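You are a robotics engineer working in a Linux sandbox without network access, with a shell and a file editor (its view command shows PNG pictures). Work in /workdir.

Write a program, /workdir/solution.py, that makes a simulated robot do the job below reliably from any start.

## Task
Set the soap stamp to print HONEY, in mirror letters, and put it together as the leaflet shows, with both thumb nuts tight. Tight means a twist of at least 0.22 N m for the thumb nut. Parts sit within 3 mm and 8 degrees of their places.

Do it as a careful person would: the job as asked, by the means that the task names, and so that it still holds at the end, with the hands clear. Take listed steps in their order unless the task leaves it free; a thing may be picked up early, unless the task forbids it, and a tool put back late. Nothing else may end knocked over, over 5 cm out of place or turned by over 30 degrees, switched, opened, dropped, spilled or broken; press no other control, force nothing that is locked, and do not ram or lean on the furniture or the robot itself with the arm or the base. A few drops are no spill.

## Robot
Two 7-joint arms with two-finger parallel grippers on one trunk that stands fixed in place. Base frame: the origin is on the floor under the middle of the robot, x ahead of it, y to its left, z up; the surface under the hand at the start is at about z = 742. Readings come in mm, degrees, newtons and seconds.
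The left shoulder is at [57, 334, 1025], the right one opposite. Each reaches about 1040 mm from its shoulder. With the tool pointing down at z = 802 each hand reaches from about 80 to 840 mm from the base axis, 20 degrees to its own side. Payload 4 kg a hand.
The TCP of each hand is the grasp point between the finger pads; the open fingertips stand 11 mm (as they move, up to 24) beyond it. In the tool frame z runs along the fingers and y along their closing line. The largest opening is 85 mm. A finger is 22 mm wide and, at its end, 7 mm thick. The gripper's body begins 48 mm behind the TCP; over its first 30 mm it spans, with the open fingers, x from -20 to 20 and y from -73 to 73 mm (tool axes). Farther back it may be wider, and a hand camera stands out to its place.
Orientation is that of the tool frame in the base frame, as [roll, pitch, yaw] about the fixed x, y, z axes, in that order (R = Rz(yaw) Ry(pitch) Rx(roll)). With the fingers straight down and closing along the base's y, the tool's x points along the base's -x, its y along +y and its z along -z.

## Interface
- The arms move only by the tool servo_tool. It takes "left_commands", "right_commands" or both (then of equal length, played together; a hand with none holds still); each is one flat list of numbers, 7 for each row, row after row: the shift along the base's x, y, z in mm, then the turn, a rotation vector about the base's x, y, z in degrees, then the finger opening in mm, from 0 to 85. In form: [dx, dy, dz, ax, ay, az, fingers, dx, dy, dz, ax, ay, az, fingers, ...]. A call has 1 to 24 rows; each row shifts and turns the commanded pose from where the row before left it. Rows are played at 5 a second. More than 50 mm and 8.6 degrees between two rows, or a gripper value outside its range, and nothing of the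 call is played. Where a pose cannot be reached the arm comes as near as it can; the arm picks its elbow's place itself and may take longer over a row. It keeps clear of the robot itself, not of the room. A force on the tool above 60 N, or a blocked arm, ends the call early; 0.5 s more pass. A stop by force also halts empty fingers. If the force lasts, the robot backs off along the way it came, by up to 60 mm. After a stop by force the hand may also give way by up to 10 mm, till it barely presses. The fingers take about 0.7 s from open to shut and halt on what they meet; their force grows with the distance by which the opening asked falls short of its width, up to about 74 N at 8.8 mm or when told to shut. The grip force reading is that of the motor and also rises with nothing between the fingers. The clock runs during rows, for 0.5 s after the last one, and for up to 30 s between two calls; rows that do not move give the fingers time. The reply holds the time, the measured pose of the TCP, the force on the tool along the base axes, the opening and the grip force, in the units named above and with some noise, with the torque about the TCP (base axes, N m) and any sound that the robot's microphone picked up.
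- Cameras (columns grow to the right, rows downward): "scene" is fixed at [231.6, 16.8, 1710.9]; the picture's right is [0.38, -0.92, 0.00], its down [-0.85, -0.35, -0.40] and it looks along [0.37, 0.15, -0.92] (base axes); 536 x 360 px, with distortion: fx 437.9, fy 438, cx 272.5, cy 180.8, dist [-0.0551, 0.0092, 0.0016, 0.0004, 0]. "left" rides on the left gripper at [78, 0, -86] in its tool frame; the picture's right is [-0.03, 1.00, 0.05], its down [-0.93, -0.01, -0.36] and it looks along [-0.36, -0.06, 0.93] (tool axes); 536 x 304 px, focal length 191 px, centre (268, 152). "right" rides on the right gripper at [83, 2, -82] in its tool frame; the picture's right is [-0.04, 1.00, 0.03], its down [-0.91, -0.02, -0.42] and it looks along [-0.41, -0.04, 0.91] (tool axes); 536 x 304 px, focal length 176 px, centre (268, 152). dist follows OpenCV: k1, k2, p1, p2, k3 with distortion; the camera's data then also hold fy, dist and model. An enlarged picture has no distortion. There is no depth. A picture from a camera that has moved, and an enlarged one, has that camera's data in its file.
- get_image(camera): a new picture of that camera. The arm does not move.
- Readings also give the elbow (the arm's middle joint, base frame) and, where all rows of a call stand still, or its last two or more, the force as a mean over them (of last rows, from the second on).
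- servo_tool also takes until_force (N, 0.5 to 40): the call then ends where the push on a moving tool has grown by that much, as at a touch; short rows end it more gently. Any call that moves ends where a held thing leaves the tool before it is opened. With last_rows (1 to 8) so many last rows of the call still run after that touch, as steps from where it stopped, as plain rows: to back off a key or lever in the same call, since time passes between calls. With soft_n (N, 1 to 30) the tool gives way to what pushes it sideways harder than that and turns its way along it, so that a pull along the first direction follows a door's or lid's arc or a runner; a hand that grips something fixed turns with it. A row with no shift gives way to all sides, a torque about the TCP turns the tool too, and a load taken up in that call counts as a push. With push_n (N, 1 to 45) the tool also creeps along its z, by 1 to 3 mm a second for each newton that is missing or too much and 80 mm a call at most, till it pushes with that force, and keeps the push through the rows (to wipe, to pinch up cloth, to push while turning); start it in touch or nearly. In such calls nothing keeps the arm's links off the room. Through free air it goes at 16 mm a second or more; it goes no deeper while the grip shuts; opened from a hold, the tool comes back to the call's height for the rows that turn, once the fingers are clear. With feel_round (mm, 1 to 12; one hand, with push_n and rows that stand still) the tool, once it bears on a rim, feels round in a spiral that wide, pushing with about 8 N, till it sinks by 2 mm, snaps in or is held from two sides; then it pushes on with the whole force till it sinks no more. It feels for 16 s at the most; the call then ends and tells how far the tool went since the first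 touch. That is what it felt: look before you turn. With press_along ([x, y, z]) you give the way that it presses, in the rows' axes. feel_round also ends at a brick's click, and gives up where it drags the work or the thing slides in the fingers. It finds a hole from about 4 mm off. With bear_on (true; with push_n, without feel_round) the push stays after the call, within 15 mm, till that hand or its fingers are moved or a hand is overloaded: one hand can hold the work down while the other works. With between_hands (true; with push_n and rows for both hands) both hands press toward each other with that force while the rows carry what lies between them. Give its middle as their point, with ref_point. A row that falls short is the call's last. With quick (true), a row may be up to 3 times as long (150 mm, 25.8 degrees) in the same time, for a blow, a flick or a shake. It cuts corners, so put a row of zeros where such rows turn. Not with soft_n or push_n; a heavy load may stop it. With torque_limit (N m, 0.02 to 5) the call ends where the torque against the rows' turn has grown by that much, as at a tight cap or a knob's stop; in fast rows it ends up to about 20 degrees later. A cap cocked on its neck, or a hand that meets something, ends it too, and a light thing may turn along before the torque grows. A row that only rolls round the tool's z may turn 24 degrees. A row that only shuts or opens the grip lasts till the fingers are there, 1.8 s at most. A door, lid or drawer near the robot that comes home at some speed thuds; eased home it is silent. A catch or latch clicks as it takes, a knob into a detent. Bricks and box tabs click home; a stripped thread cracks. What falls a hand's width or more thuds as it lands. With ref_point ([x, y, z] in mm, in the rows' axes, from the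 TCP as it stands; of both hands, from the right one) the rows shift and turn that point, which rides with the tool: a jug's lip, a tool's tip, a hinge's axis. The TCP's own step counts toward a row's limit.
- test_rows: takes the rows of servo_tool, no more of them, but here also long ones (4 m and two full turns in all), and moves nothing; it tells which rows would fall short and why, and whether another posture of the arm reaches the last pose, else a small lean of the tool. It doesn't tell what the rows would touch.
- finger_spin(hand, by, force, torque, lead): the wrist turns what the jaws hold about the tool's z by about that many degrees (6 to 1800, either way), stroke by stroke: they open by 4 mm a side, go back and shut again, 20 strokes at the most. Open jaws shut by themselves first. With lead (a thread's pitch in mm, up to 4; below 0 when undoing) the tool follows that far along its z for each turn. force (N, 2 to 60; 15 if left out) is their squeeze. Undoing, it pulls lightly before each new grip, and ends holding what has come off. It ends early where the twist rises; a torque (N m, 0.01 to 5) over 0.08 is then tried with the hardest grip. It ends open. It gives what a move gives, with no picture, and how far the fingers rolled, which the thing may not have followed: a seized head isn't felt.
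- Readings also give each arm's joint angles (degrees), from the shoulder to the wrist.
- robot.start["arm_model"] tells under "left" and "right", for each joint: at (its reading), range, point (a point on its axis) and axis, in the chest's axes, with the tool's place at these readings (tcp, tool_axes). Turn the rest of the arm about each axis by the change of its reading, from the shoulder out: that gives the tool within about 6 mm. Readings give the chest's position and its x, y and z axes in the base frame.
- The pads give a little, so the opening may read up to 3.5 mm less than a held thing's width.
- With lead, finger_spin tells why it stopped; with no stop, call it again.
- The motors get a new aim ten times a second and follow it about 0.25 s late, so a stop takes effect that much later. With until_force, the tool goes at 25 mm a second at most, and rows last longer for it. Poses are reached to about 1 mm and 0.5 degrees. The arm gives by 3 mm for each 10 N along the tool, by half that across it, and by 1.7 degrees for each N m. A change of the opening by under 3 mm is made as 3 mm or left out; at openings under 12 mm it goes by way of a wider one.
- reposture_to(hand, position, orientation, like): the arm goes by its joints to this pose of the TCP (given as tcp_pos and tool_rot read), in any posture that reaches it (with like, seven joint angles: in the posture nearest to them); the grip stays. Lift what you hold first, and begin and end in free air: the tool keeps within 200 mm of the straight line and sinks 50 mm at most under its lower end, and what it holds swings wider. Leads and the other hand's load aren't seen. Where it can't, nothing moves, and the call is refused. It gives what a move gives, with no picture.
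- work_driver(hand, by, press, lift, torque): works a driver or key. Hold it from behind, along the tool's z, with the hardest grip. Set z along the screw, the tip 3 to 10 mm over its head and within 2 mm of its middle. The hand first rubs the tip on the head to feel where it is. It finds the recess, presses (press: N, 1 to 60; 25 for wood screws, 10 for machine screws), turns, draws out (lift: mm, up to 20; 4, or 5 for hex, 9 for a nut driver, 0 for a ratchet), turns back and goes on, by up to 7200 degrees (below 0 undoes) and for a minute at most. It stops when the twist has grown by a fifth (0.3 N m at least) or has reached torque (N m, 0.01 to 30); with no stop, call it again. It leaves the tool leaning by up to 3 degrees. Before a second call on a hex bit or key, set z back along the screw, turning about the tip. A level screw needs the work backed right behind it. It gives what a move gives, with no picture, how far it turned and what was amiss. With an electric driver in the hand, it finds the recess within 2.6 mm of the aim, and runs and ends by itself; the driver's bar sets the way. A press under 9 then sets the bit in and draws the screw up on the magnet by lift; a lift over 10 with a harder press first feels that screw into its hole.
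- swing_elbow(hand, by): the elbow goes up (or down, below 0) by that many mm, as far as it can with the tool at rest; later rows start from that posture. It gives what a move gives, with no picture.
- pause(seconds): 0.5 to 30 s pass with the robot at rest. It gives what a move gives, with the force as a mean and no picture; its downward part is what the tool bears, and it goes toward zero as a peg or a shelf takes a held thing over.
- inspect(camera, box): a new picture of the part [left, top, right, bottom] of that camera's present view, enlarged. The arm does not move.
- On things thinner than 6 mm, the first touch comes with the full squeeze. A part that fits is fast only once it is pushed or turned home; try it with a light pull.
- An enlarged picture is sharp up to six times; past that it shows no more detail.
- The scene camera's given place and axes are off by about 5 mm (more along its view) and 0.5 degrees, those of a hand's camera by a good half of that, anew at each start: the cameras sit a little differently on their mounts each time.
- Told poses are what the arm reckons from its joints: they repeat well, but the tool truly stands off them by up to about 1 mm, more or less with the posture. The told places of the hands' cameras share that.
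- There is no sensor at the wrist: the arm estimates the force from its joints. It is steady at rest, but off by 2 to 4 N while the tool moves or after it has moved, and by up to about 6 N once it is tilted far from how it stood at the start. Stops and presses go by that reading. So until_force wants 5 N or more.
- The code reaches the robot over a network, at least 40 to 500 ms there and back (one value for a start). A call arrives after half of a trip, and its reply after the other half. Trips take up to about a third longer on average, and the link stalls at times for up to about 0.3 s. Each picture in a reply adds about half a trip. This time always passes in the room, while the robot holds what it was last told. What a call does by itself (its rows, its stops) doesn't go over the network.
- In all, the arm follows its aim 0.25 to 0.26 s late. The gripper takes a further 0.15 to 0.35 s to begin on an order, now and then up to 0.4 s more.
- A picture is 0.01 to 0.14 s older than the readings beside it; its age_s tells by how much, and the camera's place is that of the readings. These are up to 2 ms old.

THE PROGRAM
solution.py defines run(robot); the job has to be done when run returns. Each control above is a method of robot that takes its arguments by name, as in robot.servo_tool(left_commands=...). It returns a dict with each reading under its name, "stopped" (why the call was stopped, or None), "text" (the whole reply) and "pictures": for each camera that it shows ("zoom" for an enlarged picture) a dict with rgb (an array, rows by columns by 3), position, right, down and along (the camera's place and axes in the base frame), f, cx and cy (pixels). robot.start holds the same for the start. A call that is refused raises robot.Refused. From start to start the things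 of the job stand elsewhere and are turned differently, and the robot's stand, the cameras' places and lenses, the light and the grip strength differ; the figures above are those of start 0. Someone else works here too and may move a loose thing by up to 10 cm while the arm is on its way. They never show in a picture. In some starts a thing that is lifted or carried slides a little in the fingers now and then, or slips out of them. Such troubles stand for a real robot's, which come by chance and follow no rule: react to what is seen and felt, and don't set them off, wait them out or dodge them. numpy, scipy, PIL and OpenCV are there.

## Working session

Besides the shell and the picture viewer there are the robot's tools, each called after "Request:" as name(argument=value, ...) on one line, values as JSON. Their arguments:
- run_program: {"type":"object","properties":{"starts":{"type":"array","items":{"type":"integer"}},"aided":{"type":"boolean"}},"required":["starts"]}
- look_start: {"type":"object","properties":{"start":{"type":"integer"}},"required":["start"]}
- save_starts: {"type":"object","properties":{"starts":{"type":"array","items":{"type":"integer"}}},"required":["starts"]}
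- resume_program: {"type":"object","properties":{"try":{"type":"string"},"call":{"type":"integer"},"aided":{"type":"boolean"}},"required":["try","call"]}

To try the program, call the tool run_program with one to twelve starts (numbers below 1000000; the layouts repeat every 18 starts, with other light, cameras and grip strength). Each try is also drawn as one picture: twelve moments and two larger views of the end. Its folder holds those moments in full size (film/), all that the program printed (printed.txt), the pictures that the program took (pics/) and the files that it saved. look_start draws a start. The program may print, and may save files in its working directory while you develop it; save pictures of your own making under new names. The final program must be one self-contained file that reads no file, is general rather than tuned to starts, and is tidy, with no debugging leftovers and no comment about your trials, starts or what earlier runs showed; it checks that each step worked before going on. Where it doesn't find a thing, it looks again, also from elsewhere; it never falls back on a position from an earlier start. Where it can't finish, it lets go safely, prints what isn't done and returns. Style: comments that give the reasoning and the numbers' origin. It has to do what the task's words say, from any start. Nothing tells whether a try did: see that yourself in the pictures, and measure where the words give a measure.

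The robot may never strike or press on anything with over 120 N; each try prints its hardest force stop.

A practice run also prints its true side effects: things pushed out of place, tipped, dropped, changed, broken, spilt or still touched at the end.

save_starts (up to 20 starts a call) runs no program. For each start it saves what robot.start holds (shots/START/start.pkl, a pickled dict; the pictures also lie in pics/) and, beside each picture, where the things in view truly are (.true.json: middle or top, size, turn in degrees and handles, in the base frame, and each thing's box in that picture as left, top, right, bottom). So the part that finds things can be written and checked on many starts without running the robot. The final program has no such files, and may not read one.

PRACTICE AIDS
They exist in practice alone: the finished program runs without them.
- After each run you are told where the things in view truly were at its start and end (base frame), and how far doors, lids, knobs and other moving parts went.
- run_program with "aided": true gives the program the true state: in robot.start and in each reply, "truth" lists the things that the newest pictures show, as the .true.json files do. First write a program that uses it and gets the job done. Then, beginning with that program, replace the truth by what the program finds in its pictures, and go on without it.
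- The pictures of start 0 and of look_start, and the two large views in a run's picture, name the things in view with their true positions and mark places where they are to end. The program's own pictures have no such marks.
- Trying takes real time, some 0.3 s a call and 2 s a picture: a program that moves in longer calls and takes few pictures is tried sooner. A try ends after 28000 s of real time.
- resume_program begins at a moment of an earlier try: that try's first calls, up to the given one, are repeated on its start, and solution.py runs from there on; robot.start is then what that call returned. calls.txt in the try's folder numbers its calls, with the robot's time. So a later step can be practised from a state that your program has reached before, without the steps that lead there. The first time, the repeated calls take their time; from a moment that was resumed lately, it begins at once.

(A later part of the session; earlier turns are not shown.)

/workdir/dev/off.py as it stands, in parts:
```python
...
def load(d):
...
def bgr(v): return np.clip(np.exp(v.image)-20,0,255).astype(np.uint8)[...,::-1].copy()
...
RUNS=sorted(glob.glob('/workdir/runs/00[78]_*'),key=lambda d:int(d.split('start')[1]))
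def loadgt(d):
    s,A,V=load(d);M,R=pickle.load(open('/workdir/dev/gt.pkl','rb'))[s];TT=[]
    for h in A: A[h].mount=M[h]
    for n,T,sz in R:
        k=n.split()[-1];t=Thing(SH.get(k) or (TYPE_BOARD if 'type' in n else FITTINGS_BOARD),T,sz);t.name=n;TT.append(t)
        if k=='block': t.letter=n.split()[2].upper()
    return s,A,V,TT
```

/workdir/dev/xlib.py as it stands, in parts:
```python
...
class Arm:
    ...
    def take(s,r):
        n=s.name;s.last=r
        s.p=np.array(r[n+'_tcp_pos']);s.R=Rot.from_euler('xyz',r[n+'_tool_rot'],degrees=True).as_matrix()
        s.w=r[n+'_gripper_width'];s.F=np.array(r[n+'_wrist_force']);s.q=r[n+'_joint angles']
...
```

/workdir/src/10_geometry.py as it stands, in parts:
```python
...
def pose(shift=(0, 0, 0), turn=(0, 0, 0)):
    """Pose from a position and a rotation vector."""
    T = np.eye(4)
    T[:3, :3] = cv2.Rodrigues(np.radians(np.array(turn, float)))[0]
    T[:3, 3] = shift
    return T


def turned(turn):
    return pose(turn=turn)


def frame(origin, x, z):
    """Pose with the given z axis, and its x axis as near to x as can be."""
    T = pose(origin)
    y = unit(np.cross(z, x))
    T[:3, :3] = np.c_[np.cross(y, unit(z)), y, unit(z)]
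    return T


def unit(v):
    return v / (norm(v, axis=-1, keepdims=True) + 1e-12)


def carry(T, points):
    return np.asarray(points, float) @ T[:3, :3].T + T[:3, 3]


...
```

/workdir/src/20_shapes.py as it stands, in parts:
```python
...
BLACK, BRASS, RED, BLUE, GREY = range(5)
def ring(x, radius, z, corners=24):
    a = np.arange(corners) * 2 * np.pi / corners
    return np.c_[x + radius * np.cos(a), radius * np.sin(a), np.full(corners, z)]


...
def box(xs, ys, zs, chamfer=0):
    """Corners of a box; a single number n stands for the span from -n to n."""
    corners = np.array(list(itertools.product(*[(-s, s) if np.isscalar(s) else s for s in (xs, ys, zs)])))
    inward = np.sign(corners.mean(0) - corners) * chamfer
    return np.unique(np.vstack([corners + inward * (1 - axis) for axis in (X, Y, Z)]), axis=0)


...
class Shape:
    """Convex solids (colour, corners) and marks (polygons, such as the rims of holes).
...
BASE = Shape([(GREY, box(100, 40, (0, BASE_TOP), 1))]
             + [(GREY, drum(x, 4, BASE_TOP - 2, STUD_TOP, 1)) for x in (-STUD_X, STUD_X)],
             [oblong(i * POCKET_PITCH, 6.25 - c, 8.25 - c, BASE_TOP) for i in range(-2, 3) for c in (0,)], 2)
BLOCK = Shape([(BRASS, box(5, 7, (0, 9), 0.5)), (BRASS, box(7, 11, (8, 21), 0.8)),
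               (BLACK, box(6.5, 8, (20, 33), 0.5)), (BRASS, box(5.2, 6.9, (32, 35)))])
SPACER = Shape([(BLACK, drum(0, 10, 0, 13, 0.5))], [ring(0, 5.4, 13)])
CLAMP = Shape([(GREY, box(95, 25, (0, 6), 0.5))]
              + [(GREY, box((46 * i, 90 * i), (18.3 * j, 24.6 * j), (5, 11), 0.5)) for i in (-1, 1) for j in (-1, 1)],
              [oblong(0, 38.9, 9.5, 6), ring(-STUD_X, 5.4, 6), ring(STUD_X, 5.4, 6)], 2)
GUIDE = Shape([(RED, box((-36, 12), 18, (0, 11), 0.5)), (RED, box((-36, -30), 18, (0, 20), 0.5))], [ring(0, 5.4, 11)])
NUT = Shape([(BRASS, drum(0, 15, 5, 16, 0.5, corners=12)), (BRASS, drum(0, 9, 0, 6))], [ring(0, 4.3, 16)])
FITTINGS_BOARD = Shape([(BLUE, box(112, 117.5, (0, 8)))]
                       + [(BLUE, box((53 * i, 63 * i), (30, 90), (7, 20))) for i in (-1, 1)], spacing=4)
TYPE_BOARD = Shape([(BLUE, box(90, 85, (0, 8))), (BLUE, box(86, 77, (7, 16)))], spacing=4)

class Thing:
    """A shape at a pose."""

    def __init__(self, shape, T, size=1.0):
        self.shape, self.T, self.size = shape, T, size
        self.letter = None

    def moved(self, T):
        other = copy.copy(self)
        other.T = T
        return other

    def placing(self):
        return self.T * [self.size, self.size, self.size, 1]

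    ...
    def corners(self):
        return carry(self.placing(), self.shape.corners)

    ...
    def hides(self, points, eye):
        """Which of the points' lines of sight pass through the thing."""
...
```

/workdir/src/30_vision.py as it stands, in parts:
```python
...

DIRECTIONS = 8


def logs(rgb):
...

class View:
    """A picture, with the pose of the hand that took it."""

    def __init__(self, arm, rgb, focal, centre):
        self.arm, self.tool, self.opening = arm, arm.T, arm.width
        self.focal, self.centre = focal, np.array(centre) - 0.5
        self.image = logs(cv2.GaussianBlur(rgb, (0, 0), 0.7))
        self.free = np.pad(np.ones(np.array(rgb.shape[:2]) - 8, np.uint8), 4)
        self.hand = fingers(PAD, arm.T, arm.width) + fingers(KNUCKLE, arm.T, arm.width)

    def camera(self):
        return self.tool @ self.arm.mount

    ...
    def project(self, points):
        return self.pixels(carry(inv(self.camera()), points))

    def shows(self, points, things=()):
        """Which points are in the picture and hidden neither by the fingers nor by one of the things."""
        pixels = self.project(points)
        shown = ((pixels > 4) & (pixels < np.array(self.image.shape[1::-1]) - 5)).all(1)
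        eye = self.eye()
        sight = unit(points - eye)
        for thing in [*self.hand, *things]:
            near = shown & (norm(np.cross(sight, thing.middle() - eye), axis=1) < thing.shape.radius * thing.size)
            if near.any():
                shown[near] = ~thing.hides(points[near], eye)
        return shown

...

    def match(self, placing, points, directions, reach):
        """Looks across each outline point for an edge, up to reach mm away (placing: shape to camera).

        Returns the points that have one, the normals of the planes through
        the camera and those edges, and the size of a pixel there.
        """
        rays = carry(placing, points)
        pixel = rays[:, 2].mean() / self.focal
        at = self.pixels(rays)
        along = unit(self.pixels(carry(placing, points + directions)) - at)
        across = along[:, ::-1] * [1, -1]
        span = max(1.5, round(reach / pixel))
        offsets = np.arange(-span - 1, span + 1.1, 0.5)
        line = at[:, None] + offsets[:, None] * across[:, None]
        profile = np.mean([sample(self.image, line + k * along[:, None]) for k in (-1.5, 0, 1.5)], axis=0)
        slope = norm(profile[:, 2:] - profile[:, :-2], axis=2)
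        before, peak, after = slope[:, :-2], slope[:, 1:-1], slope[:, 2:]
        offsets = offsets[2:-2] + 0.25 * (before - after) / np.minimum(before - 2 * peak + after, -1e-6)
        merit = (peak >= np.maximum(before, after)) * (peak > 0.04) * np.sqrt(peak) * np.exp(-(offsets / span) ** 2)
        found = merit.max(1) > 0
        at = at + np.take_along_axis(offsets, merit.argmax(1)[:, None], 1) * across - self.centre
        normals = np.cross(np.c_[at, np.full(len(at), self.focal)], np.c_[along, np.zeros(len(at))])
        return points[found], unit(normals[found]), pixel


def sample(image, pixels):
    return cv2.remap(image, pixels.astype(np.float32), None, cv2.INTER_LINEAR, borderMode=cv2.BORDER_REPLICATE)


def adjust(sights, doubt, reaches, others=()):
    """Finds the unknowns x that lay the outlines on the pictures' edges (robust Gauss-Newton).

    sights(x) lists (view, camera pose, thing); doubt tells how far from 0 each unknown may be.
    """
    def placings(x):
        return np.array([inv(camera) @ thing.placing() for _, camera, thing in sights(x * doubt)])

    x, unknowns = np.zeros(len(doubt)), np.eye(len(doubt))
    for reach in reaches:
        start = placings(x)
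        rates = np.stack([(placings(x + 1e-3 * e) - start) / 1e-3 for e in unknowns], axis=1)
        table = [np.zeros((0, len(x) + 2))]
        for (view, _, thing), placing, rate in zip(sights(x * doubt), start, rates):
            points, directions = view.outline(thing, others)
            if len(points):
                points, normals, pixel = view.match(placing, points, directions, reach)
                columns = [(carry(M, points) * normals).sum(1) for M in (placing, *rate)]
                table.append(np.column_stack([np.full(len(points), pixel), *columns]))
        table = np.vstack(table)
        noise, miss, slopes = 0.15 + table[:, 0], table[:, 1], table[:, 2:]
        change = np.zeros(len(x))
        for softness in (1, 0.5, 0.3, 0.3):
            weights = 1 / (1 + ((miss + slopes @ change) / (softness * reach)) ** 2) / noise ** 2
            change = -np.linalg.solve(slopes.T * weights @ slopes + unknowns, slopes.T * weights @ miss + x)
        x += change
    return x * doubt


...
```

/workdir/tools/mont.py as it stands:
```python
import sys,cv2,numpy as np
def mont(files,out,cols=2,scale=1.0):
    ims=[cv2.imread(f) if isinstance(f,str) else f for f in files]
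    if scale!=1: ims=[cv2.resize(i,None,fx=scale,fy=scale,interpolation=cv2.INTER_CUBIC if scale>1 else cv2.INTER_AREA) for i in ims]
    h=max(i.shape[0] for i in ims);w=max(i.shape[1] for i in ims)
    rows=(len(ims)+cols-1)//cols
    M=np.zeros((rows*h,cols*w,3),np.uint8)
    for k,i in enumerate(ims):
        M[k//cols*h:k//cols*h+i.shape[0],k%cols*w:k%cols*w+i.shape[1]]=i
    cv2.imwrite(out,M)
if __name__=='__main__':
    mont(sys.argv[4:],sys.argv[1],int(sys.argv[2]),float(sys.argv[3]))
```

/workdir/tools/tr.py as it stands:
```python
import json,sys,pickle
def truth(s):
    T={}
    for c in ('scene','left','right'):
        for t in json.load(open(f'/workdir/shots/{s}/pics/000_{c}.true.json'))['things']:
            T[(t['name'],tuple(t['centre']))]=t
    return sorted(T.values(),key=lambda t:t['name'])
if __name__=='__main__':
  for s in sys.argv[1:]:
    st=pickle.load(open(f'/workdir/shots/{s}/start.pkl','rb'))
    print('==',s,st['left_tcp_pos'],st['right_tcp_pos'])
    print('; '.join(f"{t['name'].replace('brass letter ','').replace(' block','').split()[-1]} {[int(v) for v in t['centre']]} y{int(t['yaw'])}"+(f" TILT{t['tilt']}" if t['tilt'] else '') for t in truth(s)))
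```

View /workdir/pics/a.png

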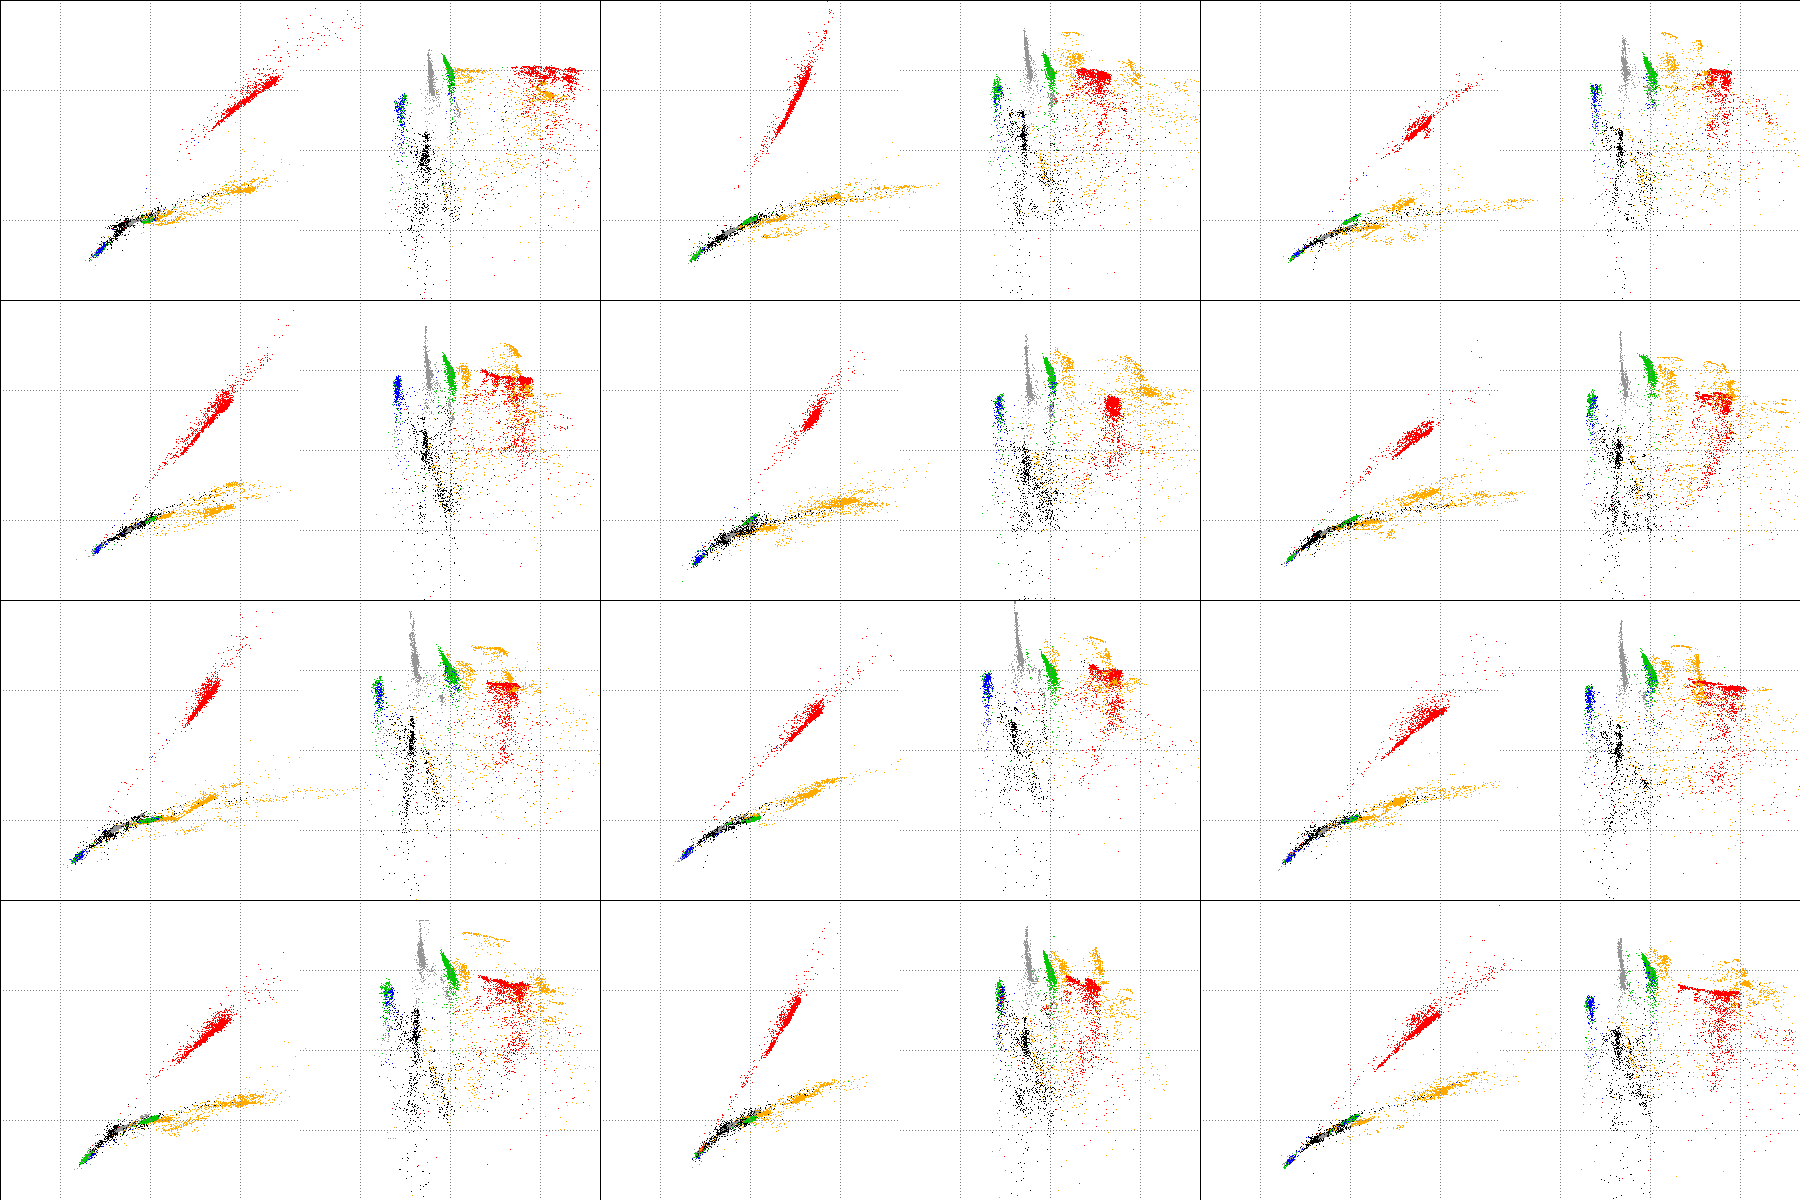

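```bash
cd /workdir && python - <<'E'
import pickle,numpy as np
np.set_printoptions(precision=1,suppress=True,linewidth=170)
for k,v in pickle.load(open('dev/leaf.pkl','rb')).items(): print(k,v)
E
cd dev && cat > o3.py <<'E'
from off import *
LF=pickle.load(open('leaf.pkl','rb'))
def orth(v,o,ex,ey,w,h,res,grid):
    a,b=np.meshgrid(np.arange(-w/2,w/2,res),np.arange(h/2,-h/2,-res))
    im=cv2.remap(bgr(v),v.project(o+a[...,None]*ex+b[...,None]*ey).astype(np.float32),None,cv2.INTER_LINEAR)
    for x in np.arange(-(w//2//grid)*grid,w/2,grid):
        for y in np.arange(-(h//2//grid)*grid,h/2,grid): cv2.circle(im,(int(round((x+w/2)/res)),int(round((h/2-y)/res))),3 if x==0 and y==0 else 1,(0,255,0),-1)
    return im
if __name__=='__main__':
    s,A,V,TT=loadgt('/workdir/runs/008_start4');S=[v for v in V if v.tag=='survey'];p=LF[4]
    T=pose(p[:3],Z*p[3]);R=T@turned(Y*-p[4])
    ims=[orth([v for v in V if v.tag=='leaflet'][0],carry(R,[140,0,0]),-R[:3,1],R[:3,0],480,360,.6,20),orth(S[6],carry(T,[140,-200,100]),T[:3,0],Z,480,360,.6,20)]
    for d in RUNS[3:5]:
        s,A,V,TT=loadgt(d);S=[v for v in V if v.tag=='survey'];b=[t for t in TT if t.shape is FITTINGS_BOARD][0];P=b.placing()
        ims.append(orth(S[8],carry(P,[0,40,20]),P[:3,0],P[:3,1],240,160,.3,10))
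    mont(ims,'/workdir/pics/a.png',2)
E
python o3.py
```

```text
1 [802.9  25.2 756.4  -4.5  59.2 415.2 295.8]
10 [824.9 -24.5 749.   -2.3  59.9 451.1 321.2]
11 [772.3 141.7 743.9   2.5  58.  423.6 302.2]
18 [754.9 194.6 751.8 -11.1  60.7 395.3 281. ]
19 [804.1  24.7 757.2  -3.5  59.9 411.6 293.8]
2 [793.7  28.8 736.4   1.6  59.  444.2 316.9]
3 [819.4  47.5 749.    8.   59.5 453.3 322.5]
4 [810.9  69.4 760.3  -6.5  59.  435.9 311.7]
5 [824.8  96.9 750.1   0.6  59.6 396.5 282. ]
6 [724.  104.2 823.4   3.5  60.  333.9 237.7]
7 [806.  157.5 753.1   4.7  59.1 426.1 303.2]
8 [843.8 118.7 760.9  -1.   59.8 434.4 310.4]
9 [769.9 182.5 754.    3.3  59.4 423.5 298.7]
```

View /workdir/pics/a.png

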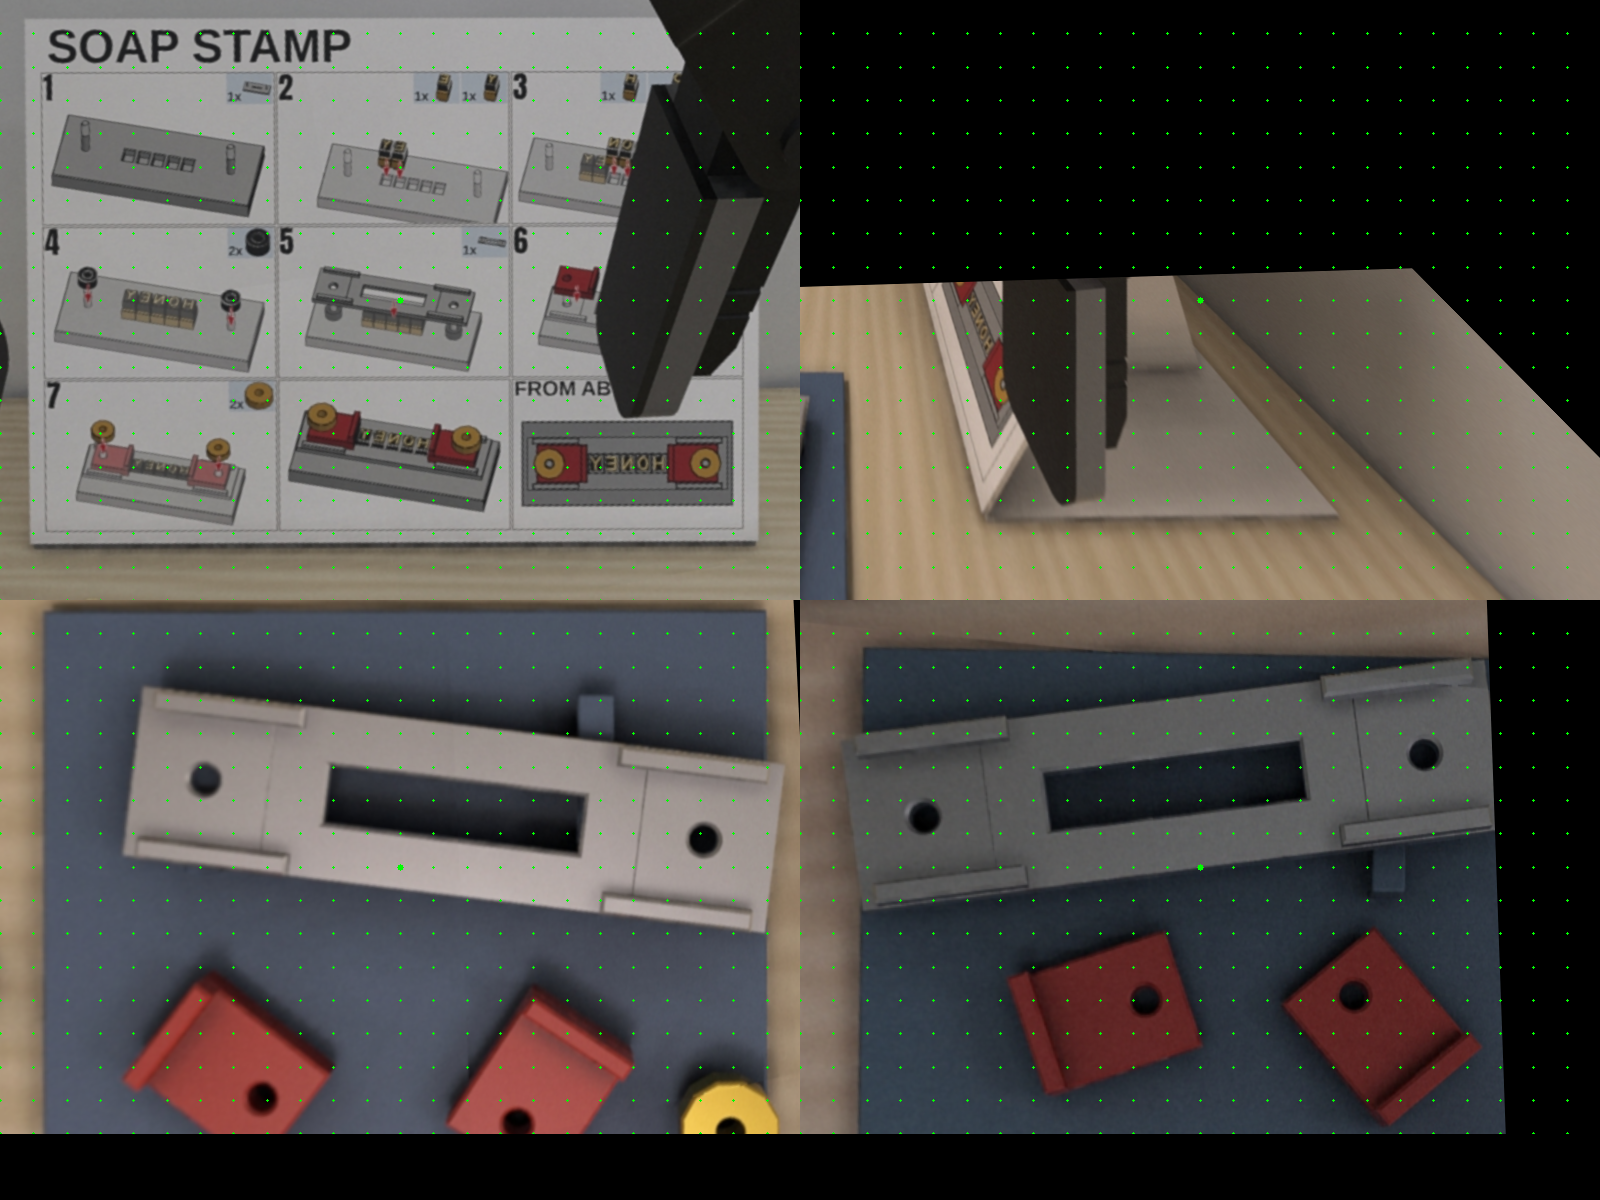

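```bash
cd /workdir && python - <<'E'
import re
p='src/30_vision.py';s=open(p).read()
s=s.replace('''        self.free = np.pad(np.ones(np.array(rgb.shape[:2]) - 8, np.uint8), 4)
''','''        self.layers = {}
''')
s=s.replace('''DIRECTIONS = 8
''','''DIRECTIONS = 8
UNSEEN = 255
''')
a=s.index('    def shows(');b=s.index('    def match(')
s=s[:a]+'''    def unhidden(self, points, things):
        eye = self.eye()
        sight = unit(points - eye)
        clear = np.ones(len(points), bool)
        for thing in things:
            middle = thing.middle() - eye
            near = clear & (middle @ middle - (sight @ middle) ** 2 < (thing.shape.radius * thing.size) ** 2)
            if near.any():
                clear[near] = ~thing.hides(points[near], eye)
        return clear

    def shows(self, points, things=()):
        """Which points are in the picture and hidden neither by the fingers nor by one of the things."""
        pixels = self.project(points)
        shown = ((pixels > 4) & (pixels < np.array(self.image.shape[1::-1]) - 5)).all(1)
        shown[shown] = self.unhidden(points[shown], [*self.hand, *things])
        return shown

    def outline(self, thing, others):
        """Points and directions (in the shape's measures) of the thing's outline and marks."""
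        edges = thing.shape.edges
        to_eye = carry(inv(thing.placing()), self.eye()) - edges[:, 0]
        edges = edges[(to_eye * edges[:, 2]).sum(1) * (to_eye * edges[:, 3]).sum(1) < 0]
        edges = edges[self.unhidden(carry(thing.placing(), edges[:, 0]), [thing, *others])]
        return edges[:, 0], edges[:, 1]

    def cues(self, shrink):
        """Per pixel of the shrunk picture, from 0 to 100: the five colours, then edges in eight directions."""
        if shrink not in self.layers:
            image = cv2.resize(self.image, None, fx=1 / shrink, fy=1 / shrink, interpolation=cv2.INTER_AREA)
            across, down = (cv2.Sobel(image, -1, *order) / 8 for order in ((1, 0), (0, 1)))
            xx, xy, yy = (across * across).sum(2), (across * down).sum(2), (down * down).sum(2) + 1e-9
            strength = 1 / (1 + 0.03 ** 2 / (xx + yy))  # wood grain stays under 0.03 a pixel
            layers = colour_layers(image, *self.arm.palette)
            for a in np.arange(DIRECTIONS) * np.pi / DIRECTIONS:
                c, s = float(np.cos(a)), float(np.sin(a))
                layers.append(strength * ((s * s * xx - 2 * s * c * xy + c * c * yy) / (xx + yy)) ** 4)
            covered = np.pad(np.zeros(np.array(xx.shape) - 2, np.uint8), 1, constant_values=UNSEEN)
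            for part in self.hand:
                hull = cv2.convexHull(np.int32(self.project(part.corners()) / shrink))
                cv2.fillConvexPoly(covered, hull, UNSEEN)
            self.layers[shrink] = np.stack([np.uint8(100 * layer) | covered for layer in layers])
        return self.layers[shrink]

    def evidence(self, thing, others, shifts, step):
        """For each shift of the thing, the sum of its cues and their count: [edges or colours, sum or count, shift]."""
        placing = inv(self.camera()) @ thing.placing()
        points, directions = self.outline(thing, others)
        run = self.pixels(carry(placing, points + directions)) - self.pixels(carry(placing, points))
        slants = GREY + 1 + np.round(np.arctan2(run[:, 1], run[:, 0]) / np.pi * DIRECTIONS).astype(int) % DIRECTIONS
        skin, normals = thing.shape.skin[:, 0], thing.shape.skin[:, 1]
        facing = (unit(inv(placing)[:3, 3] - skin) * normals).sum(1) > 0.35
        facing[facing] = self.unhidden(carry(thing.placing(), skin[facing]), [thing, *others])
        pixel = norm(thing.middle() - self.eye()) / self.focal
        shrink = 2 ** max(0, int(np.log2(step / pixel)))
        cues = self.cues(shrink)
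        moves = np.float32(shifts @ self.camera()[:3, :3]).T
        result = []
        for spots, layer in ((points, slants), (skin[facing], thing.shape.colours[facing])):
            x, y, z = np.float32(carry(placing, spots)).T[..., None] + moves[:, None]
            zoom = float(self.focal / shrink) / np.maximum(z, 1)
            left, top = np.float32((self.centre + 0.5) / shrink)
            where = (layer[:, None], np.int32(y * zoom + top), np.int32(x * zoom + left))
            values = cues.take(np.ravel_multi_index(where, cues.shape, mode="clip"))
            seen = values != UNSEEN
            result.append([(values * seen).sum(0) / 100, seen.sum(0)])
        return np.array(result)

'''+s[b:]
s=s.replace('''            points, directions = view.outline(thing, others)
            if len(points):
                points, normals, pixel = view.match(placing, points, directions, reach)
''','''            points, directions = view.outline(thing, others)
            shown = view.shows(carry(thing.placing(), points))
            if shown.any():
                points, normals, pixel = view.match(placing, points[shown], directions[shown], reach)
''')
s=s.replace('''class View:''','''def tints(image):
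    """Warmth (log of red to blue) and redness (log of red to green)."""
    red, green, blue = np.moveaxis(np.log(np.exp(image) - 16), -1, 0)
    return red - blue, red - green


def ramp(value, zero, one):
    return np.clip((value - zero) / (one - zero), 0, 1)


def colour_layers(image, wood_warmth, wood_redness, blue_warmth):
    """How much each pixel looks black, brass, red, blue and grey.

    Judging against the table and the blue boards takes out a camera's colour
    cast: bare metal and paper lie a bit under halfway from the one to the other.
    """
    warmth, redness = tints(image)
    cold = (warmth - wood_warmth) / (blue_warmth - wood_warmth)
    light = image.max(2)
    black = ramp(light - np.percentile(light[::4, ::4], 65), -0.4, -0.75)
    red = ramp(redness - wood_redness - 0.2 * (warmth - wood_warmth), 0.2, 0.35)
    brass = ramp(warmth - wood_warmth - 0.2 * black, 0.05, 0.3) * (1 - red)
    blue = ramp(cold, 0.62, 0.8)
    return [black * (1 - brass - red) * (1 - blue), brass, red, blue, ramp(cold, 0.17, 0.33) * (1 - blue) * (1 - black)]


class View:''')
s+='''def grid(*spans):
    return np.stack(np.meshgrid(*spans, indexing="ij"), -1).reshape(-1, len(spans)).astype(float)


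def around(reach, step):
    return np.arange(-round(reach / step), round(reach / step) + 1) * step


def likeness(thing, views, others, step, shifts=np.zeros((1, 3))):
    """How well the pictures bear the thing out, from 0 to 1, for each shift. Scant evidence counts for less."""
    total = sum((view.evidence(thing, others, shifts, step) for view in views), np.zeros((2, 2, len(shifts))))
    edges, colours = total[:, 0] / (total[:, 1] + [[thing.shape.radius / 2], [1]])
    return edges * (0.25 + 0.75 * colours)


def search(guesses, views, others, step, shifts):
    """The guesses, each at its best shift, best first."""
    scores = np.array([likeness(guess, views, others, step, shifts) for guess in guesses])
    return [guesses[i].moved(pose(shifts[scores[i].argmax()]) @ guesses[i].T) for i in np.argsort(-scores.max(1))]


'''
open(p,'w').write(s)
p='src/20_shapes.py';s=open(p).read()
s=s.replace('''

class Thing:''','''LEAFLET = Shape([(GREY, carry(pose(Z * 4, Y * -60), box((0, 308), 215, (-4, 0)))), (GREY, box((0, 205), 215, (0, 4)))],
                spacing=8)


class Thing:''')
s=s.replace('[ring(0, 5.4, 13)]','[ring(0, 5, 13)]')
open(p,'w').write(s)
E
cat > src/40_finding.py <<'E'
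NAMES = {BASE: "stamp base", BLOCK: "letter block", SPACER: "spacer", CLAMP: "window clamp", GUIDE: "bar guide",
         NUT: "thumb nut", FITTINGS_BOARD: "fittings board", TYPE_BOARD: "type board", LEAFLET: "leaflet"}
PERIOD = {BASE: 180, BLOCK: 180, SPACER: 15, CLAMP: 180, GUIDE: 360, NUT: 30, FITTINGS_BOARD: 180, TYPE_BOARD: 180, LEAFLET: 360}
RESTS = {BLOCK: [Z, X, Y, -Z], SPACER: [Z, X], NUT: [Z, -Z, X, Z + 0.7 * X], GUIDE: [Z, Y, -Y, -Z + 0.2 * X], CLAMP: [Z, -Z]}
CHART_X, CHART_Y = np.arange(270, 900, 2), np.arange(-600, 680, 2)


def resting(shape, size, up, yaw, spot):
    """The shape with its direction `up` pointing up, its middle over the spot and its lowest corner on it."""
    thing = Thing(shape, turned(Z * yaw) @ inv(frame((0, 0, 0), Z if abs(up @ Z) < 0.5 else X, up)), size)
    return thing.moved(pose(spot - np.r_[thing.middle()[:2], thing.corners()[:, 2].min()]) @ thing.T)


def palette(views, table):
    points = grid(CHART_X[20:240:4], CHART_Y[::4], [table])
    warmth, redness = tints(np.vstack([sample(v.image, v.project(points[v.shows(points)])[None])[0] for v in views]))
    return [float(np.percentile(*p)) for p in ((warmth, 60), (redness, 60), (warmth, 3))]


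def chart(views, others, colour, height):
    points = grid(CHART_X, CHART_Y, [height])
    total, weight = np.zeros(len(points)), np.full(len(points), 0.02)
    for view in views:
        shown = view.shows(points, others)
        column, row = np.int32(view.project(points[shown]) / 2).T
        steep = unit(view.eye() - points[shown])[:, 2] ** 6
        total[shown] += steep * (view.cues(2)[colour, row, column] % UNSEEN) / 100
        weight[shown] += steep
    return (total / weight).reshape(len(CHART_X), -1)


def peaks(chart, blur, apart, least):
    chart = ndimage.gaussian_filter(chart, blur / 2, mode="constant")
    while chart.max() > least:
        i, j = np.unravel_index(chart.argmax(), chart.shape)
        yield CHART_X[i], CHART_Y[j]
        chart[np.hypot(CHART_X[:, None] - CHART_X[i], CHART_Y - CHART_Y[j]) < apart] = 0


def best_views(views, point, count):
    ring_points = point + ring(0, 20, 0, 6)
    return sorted(views, key=lambda v: -v.shows(ring_points).mean() / norm(v.eye() - point) ** 2)[:count]


E
cd dev && cat > o4.py <<'E'
from off import *
ims=[]
for d in RUNS[:12]:
    s,A,V,TT=loadgt(d);S=[v for v in V if v.tag=='survey'];z=TT[0].T[2,3];t0=time.time()
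    for a in A.values(): a.palette=palette([v for v in S if v.arm is a],742)
    C=[chart(S,[],c,z+h) for c,h in zip(range(5),(20,18,18,10,20))]
    print(s,np.array([a.palette for a in A.values()]).ravel(),time.time()-t0)
    im=np.full(C[0].shape+(3,),255.)
    for c,col in zip(C,[(0,0,0),(0,170,255),(0,0,255),(255,100,0),(150,220,150)]): im+=c[...,None]*(np.array(col)-255)
    ims.append(np.clip(im,0,255).astype(np.uint8)[::-1,::-1])
mont(ims,'/workdir/pics/a.png',3)
E
python o4.py
```

```text
1 [ 0.14 -0.   -0.39  0.13 -0.03 -0.45] 1.2514598369598389
2 [ 0.34  0.12 -0.25  0.34  0.12 -0.27] 1.302074670791626
3 [ 0.23  0.11 -0.37  0.28  0.14 -0.35] 1.3260209560394287
4 [ 0.19  0.07 -0.4   0.34  0.14 -0.25] 1.3326997756958008
5 [ 0.21  0.12 -0.35  0.23  0.13 -0.36] 1.3046083450317383
6 [ 0.23  0.04 -0.43  0.29  0.07 -0.38] 1.24678373336792
7 [ 0.38  0.12 -0.4   0.37  0.12 -0.44] 1.303579568862915
8 [ 0.36  0.1  -0.34  0.37  0.1  -0.34] 1.3290700912475586
9 [ 0.26  0.06 -0.4   0.16  0.   -0.52] 1.3556256294250488
10 [ 0.23  0.04 -0.46  0.28  0.05 -0.45] 1.3572871685028076
11 [ 0.25  0.   -0.31  0.3   0.02 -0.28] 1.4210216999053955
18 [ 0.3   0.16 -0.36  0.29  0.16 -0.38] 1.3805913925170898
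```

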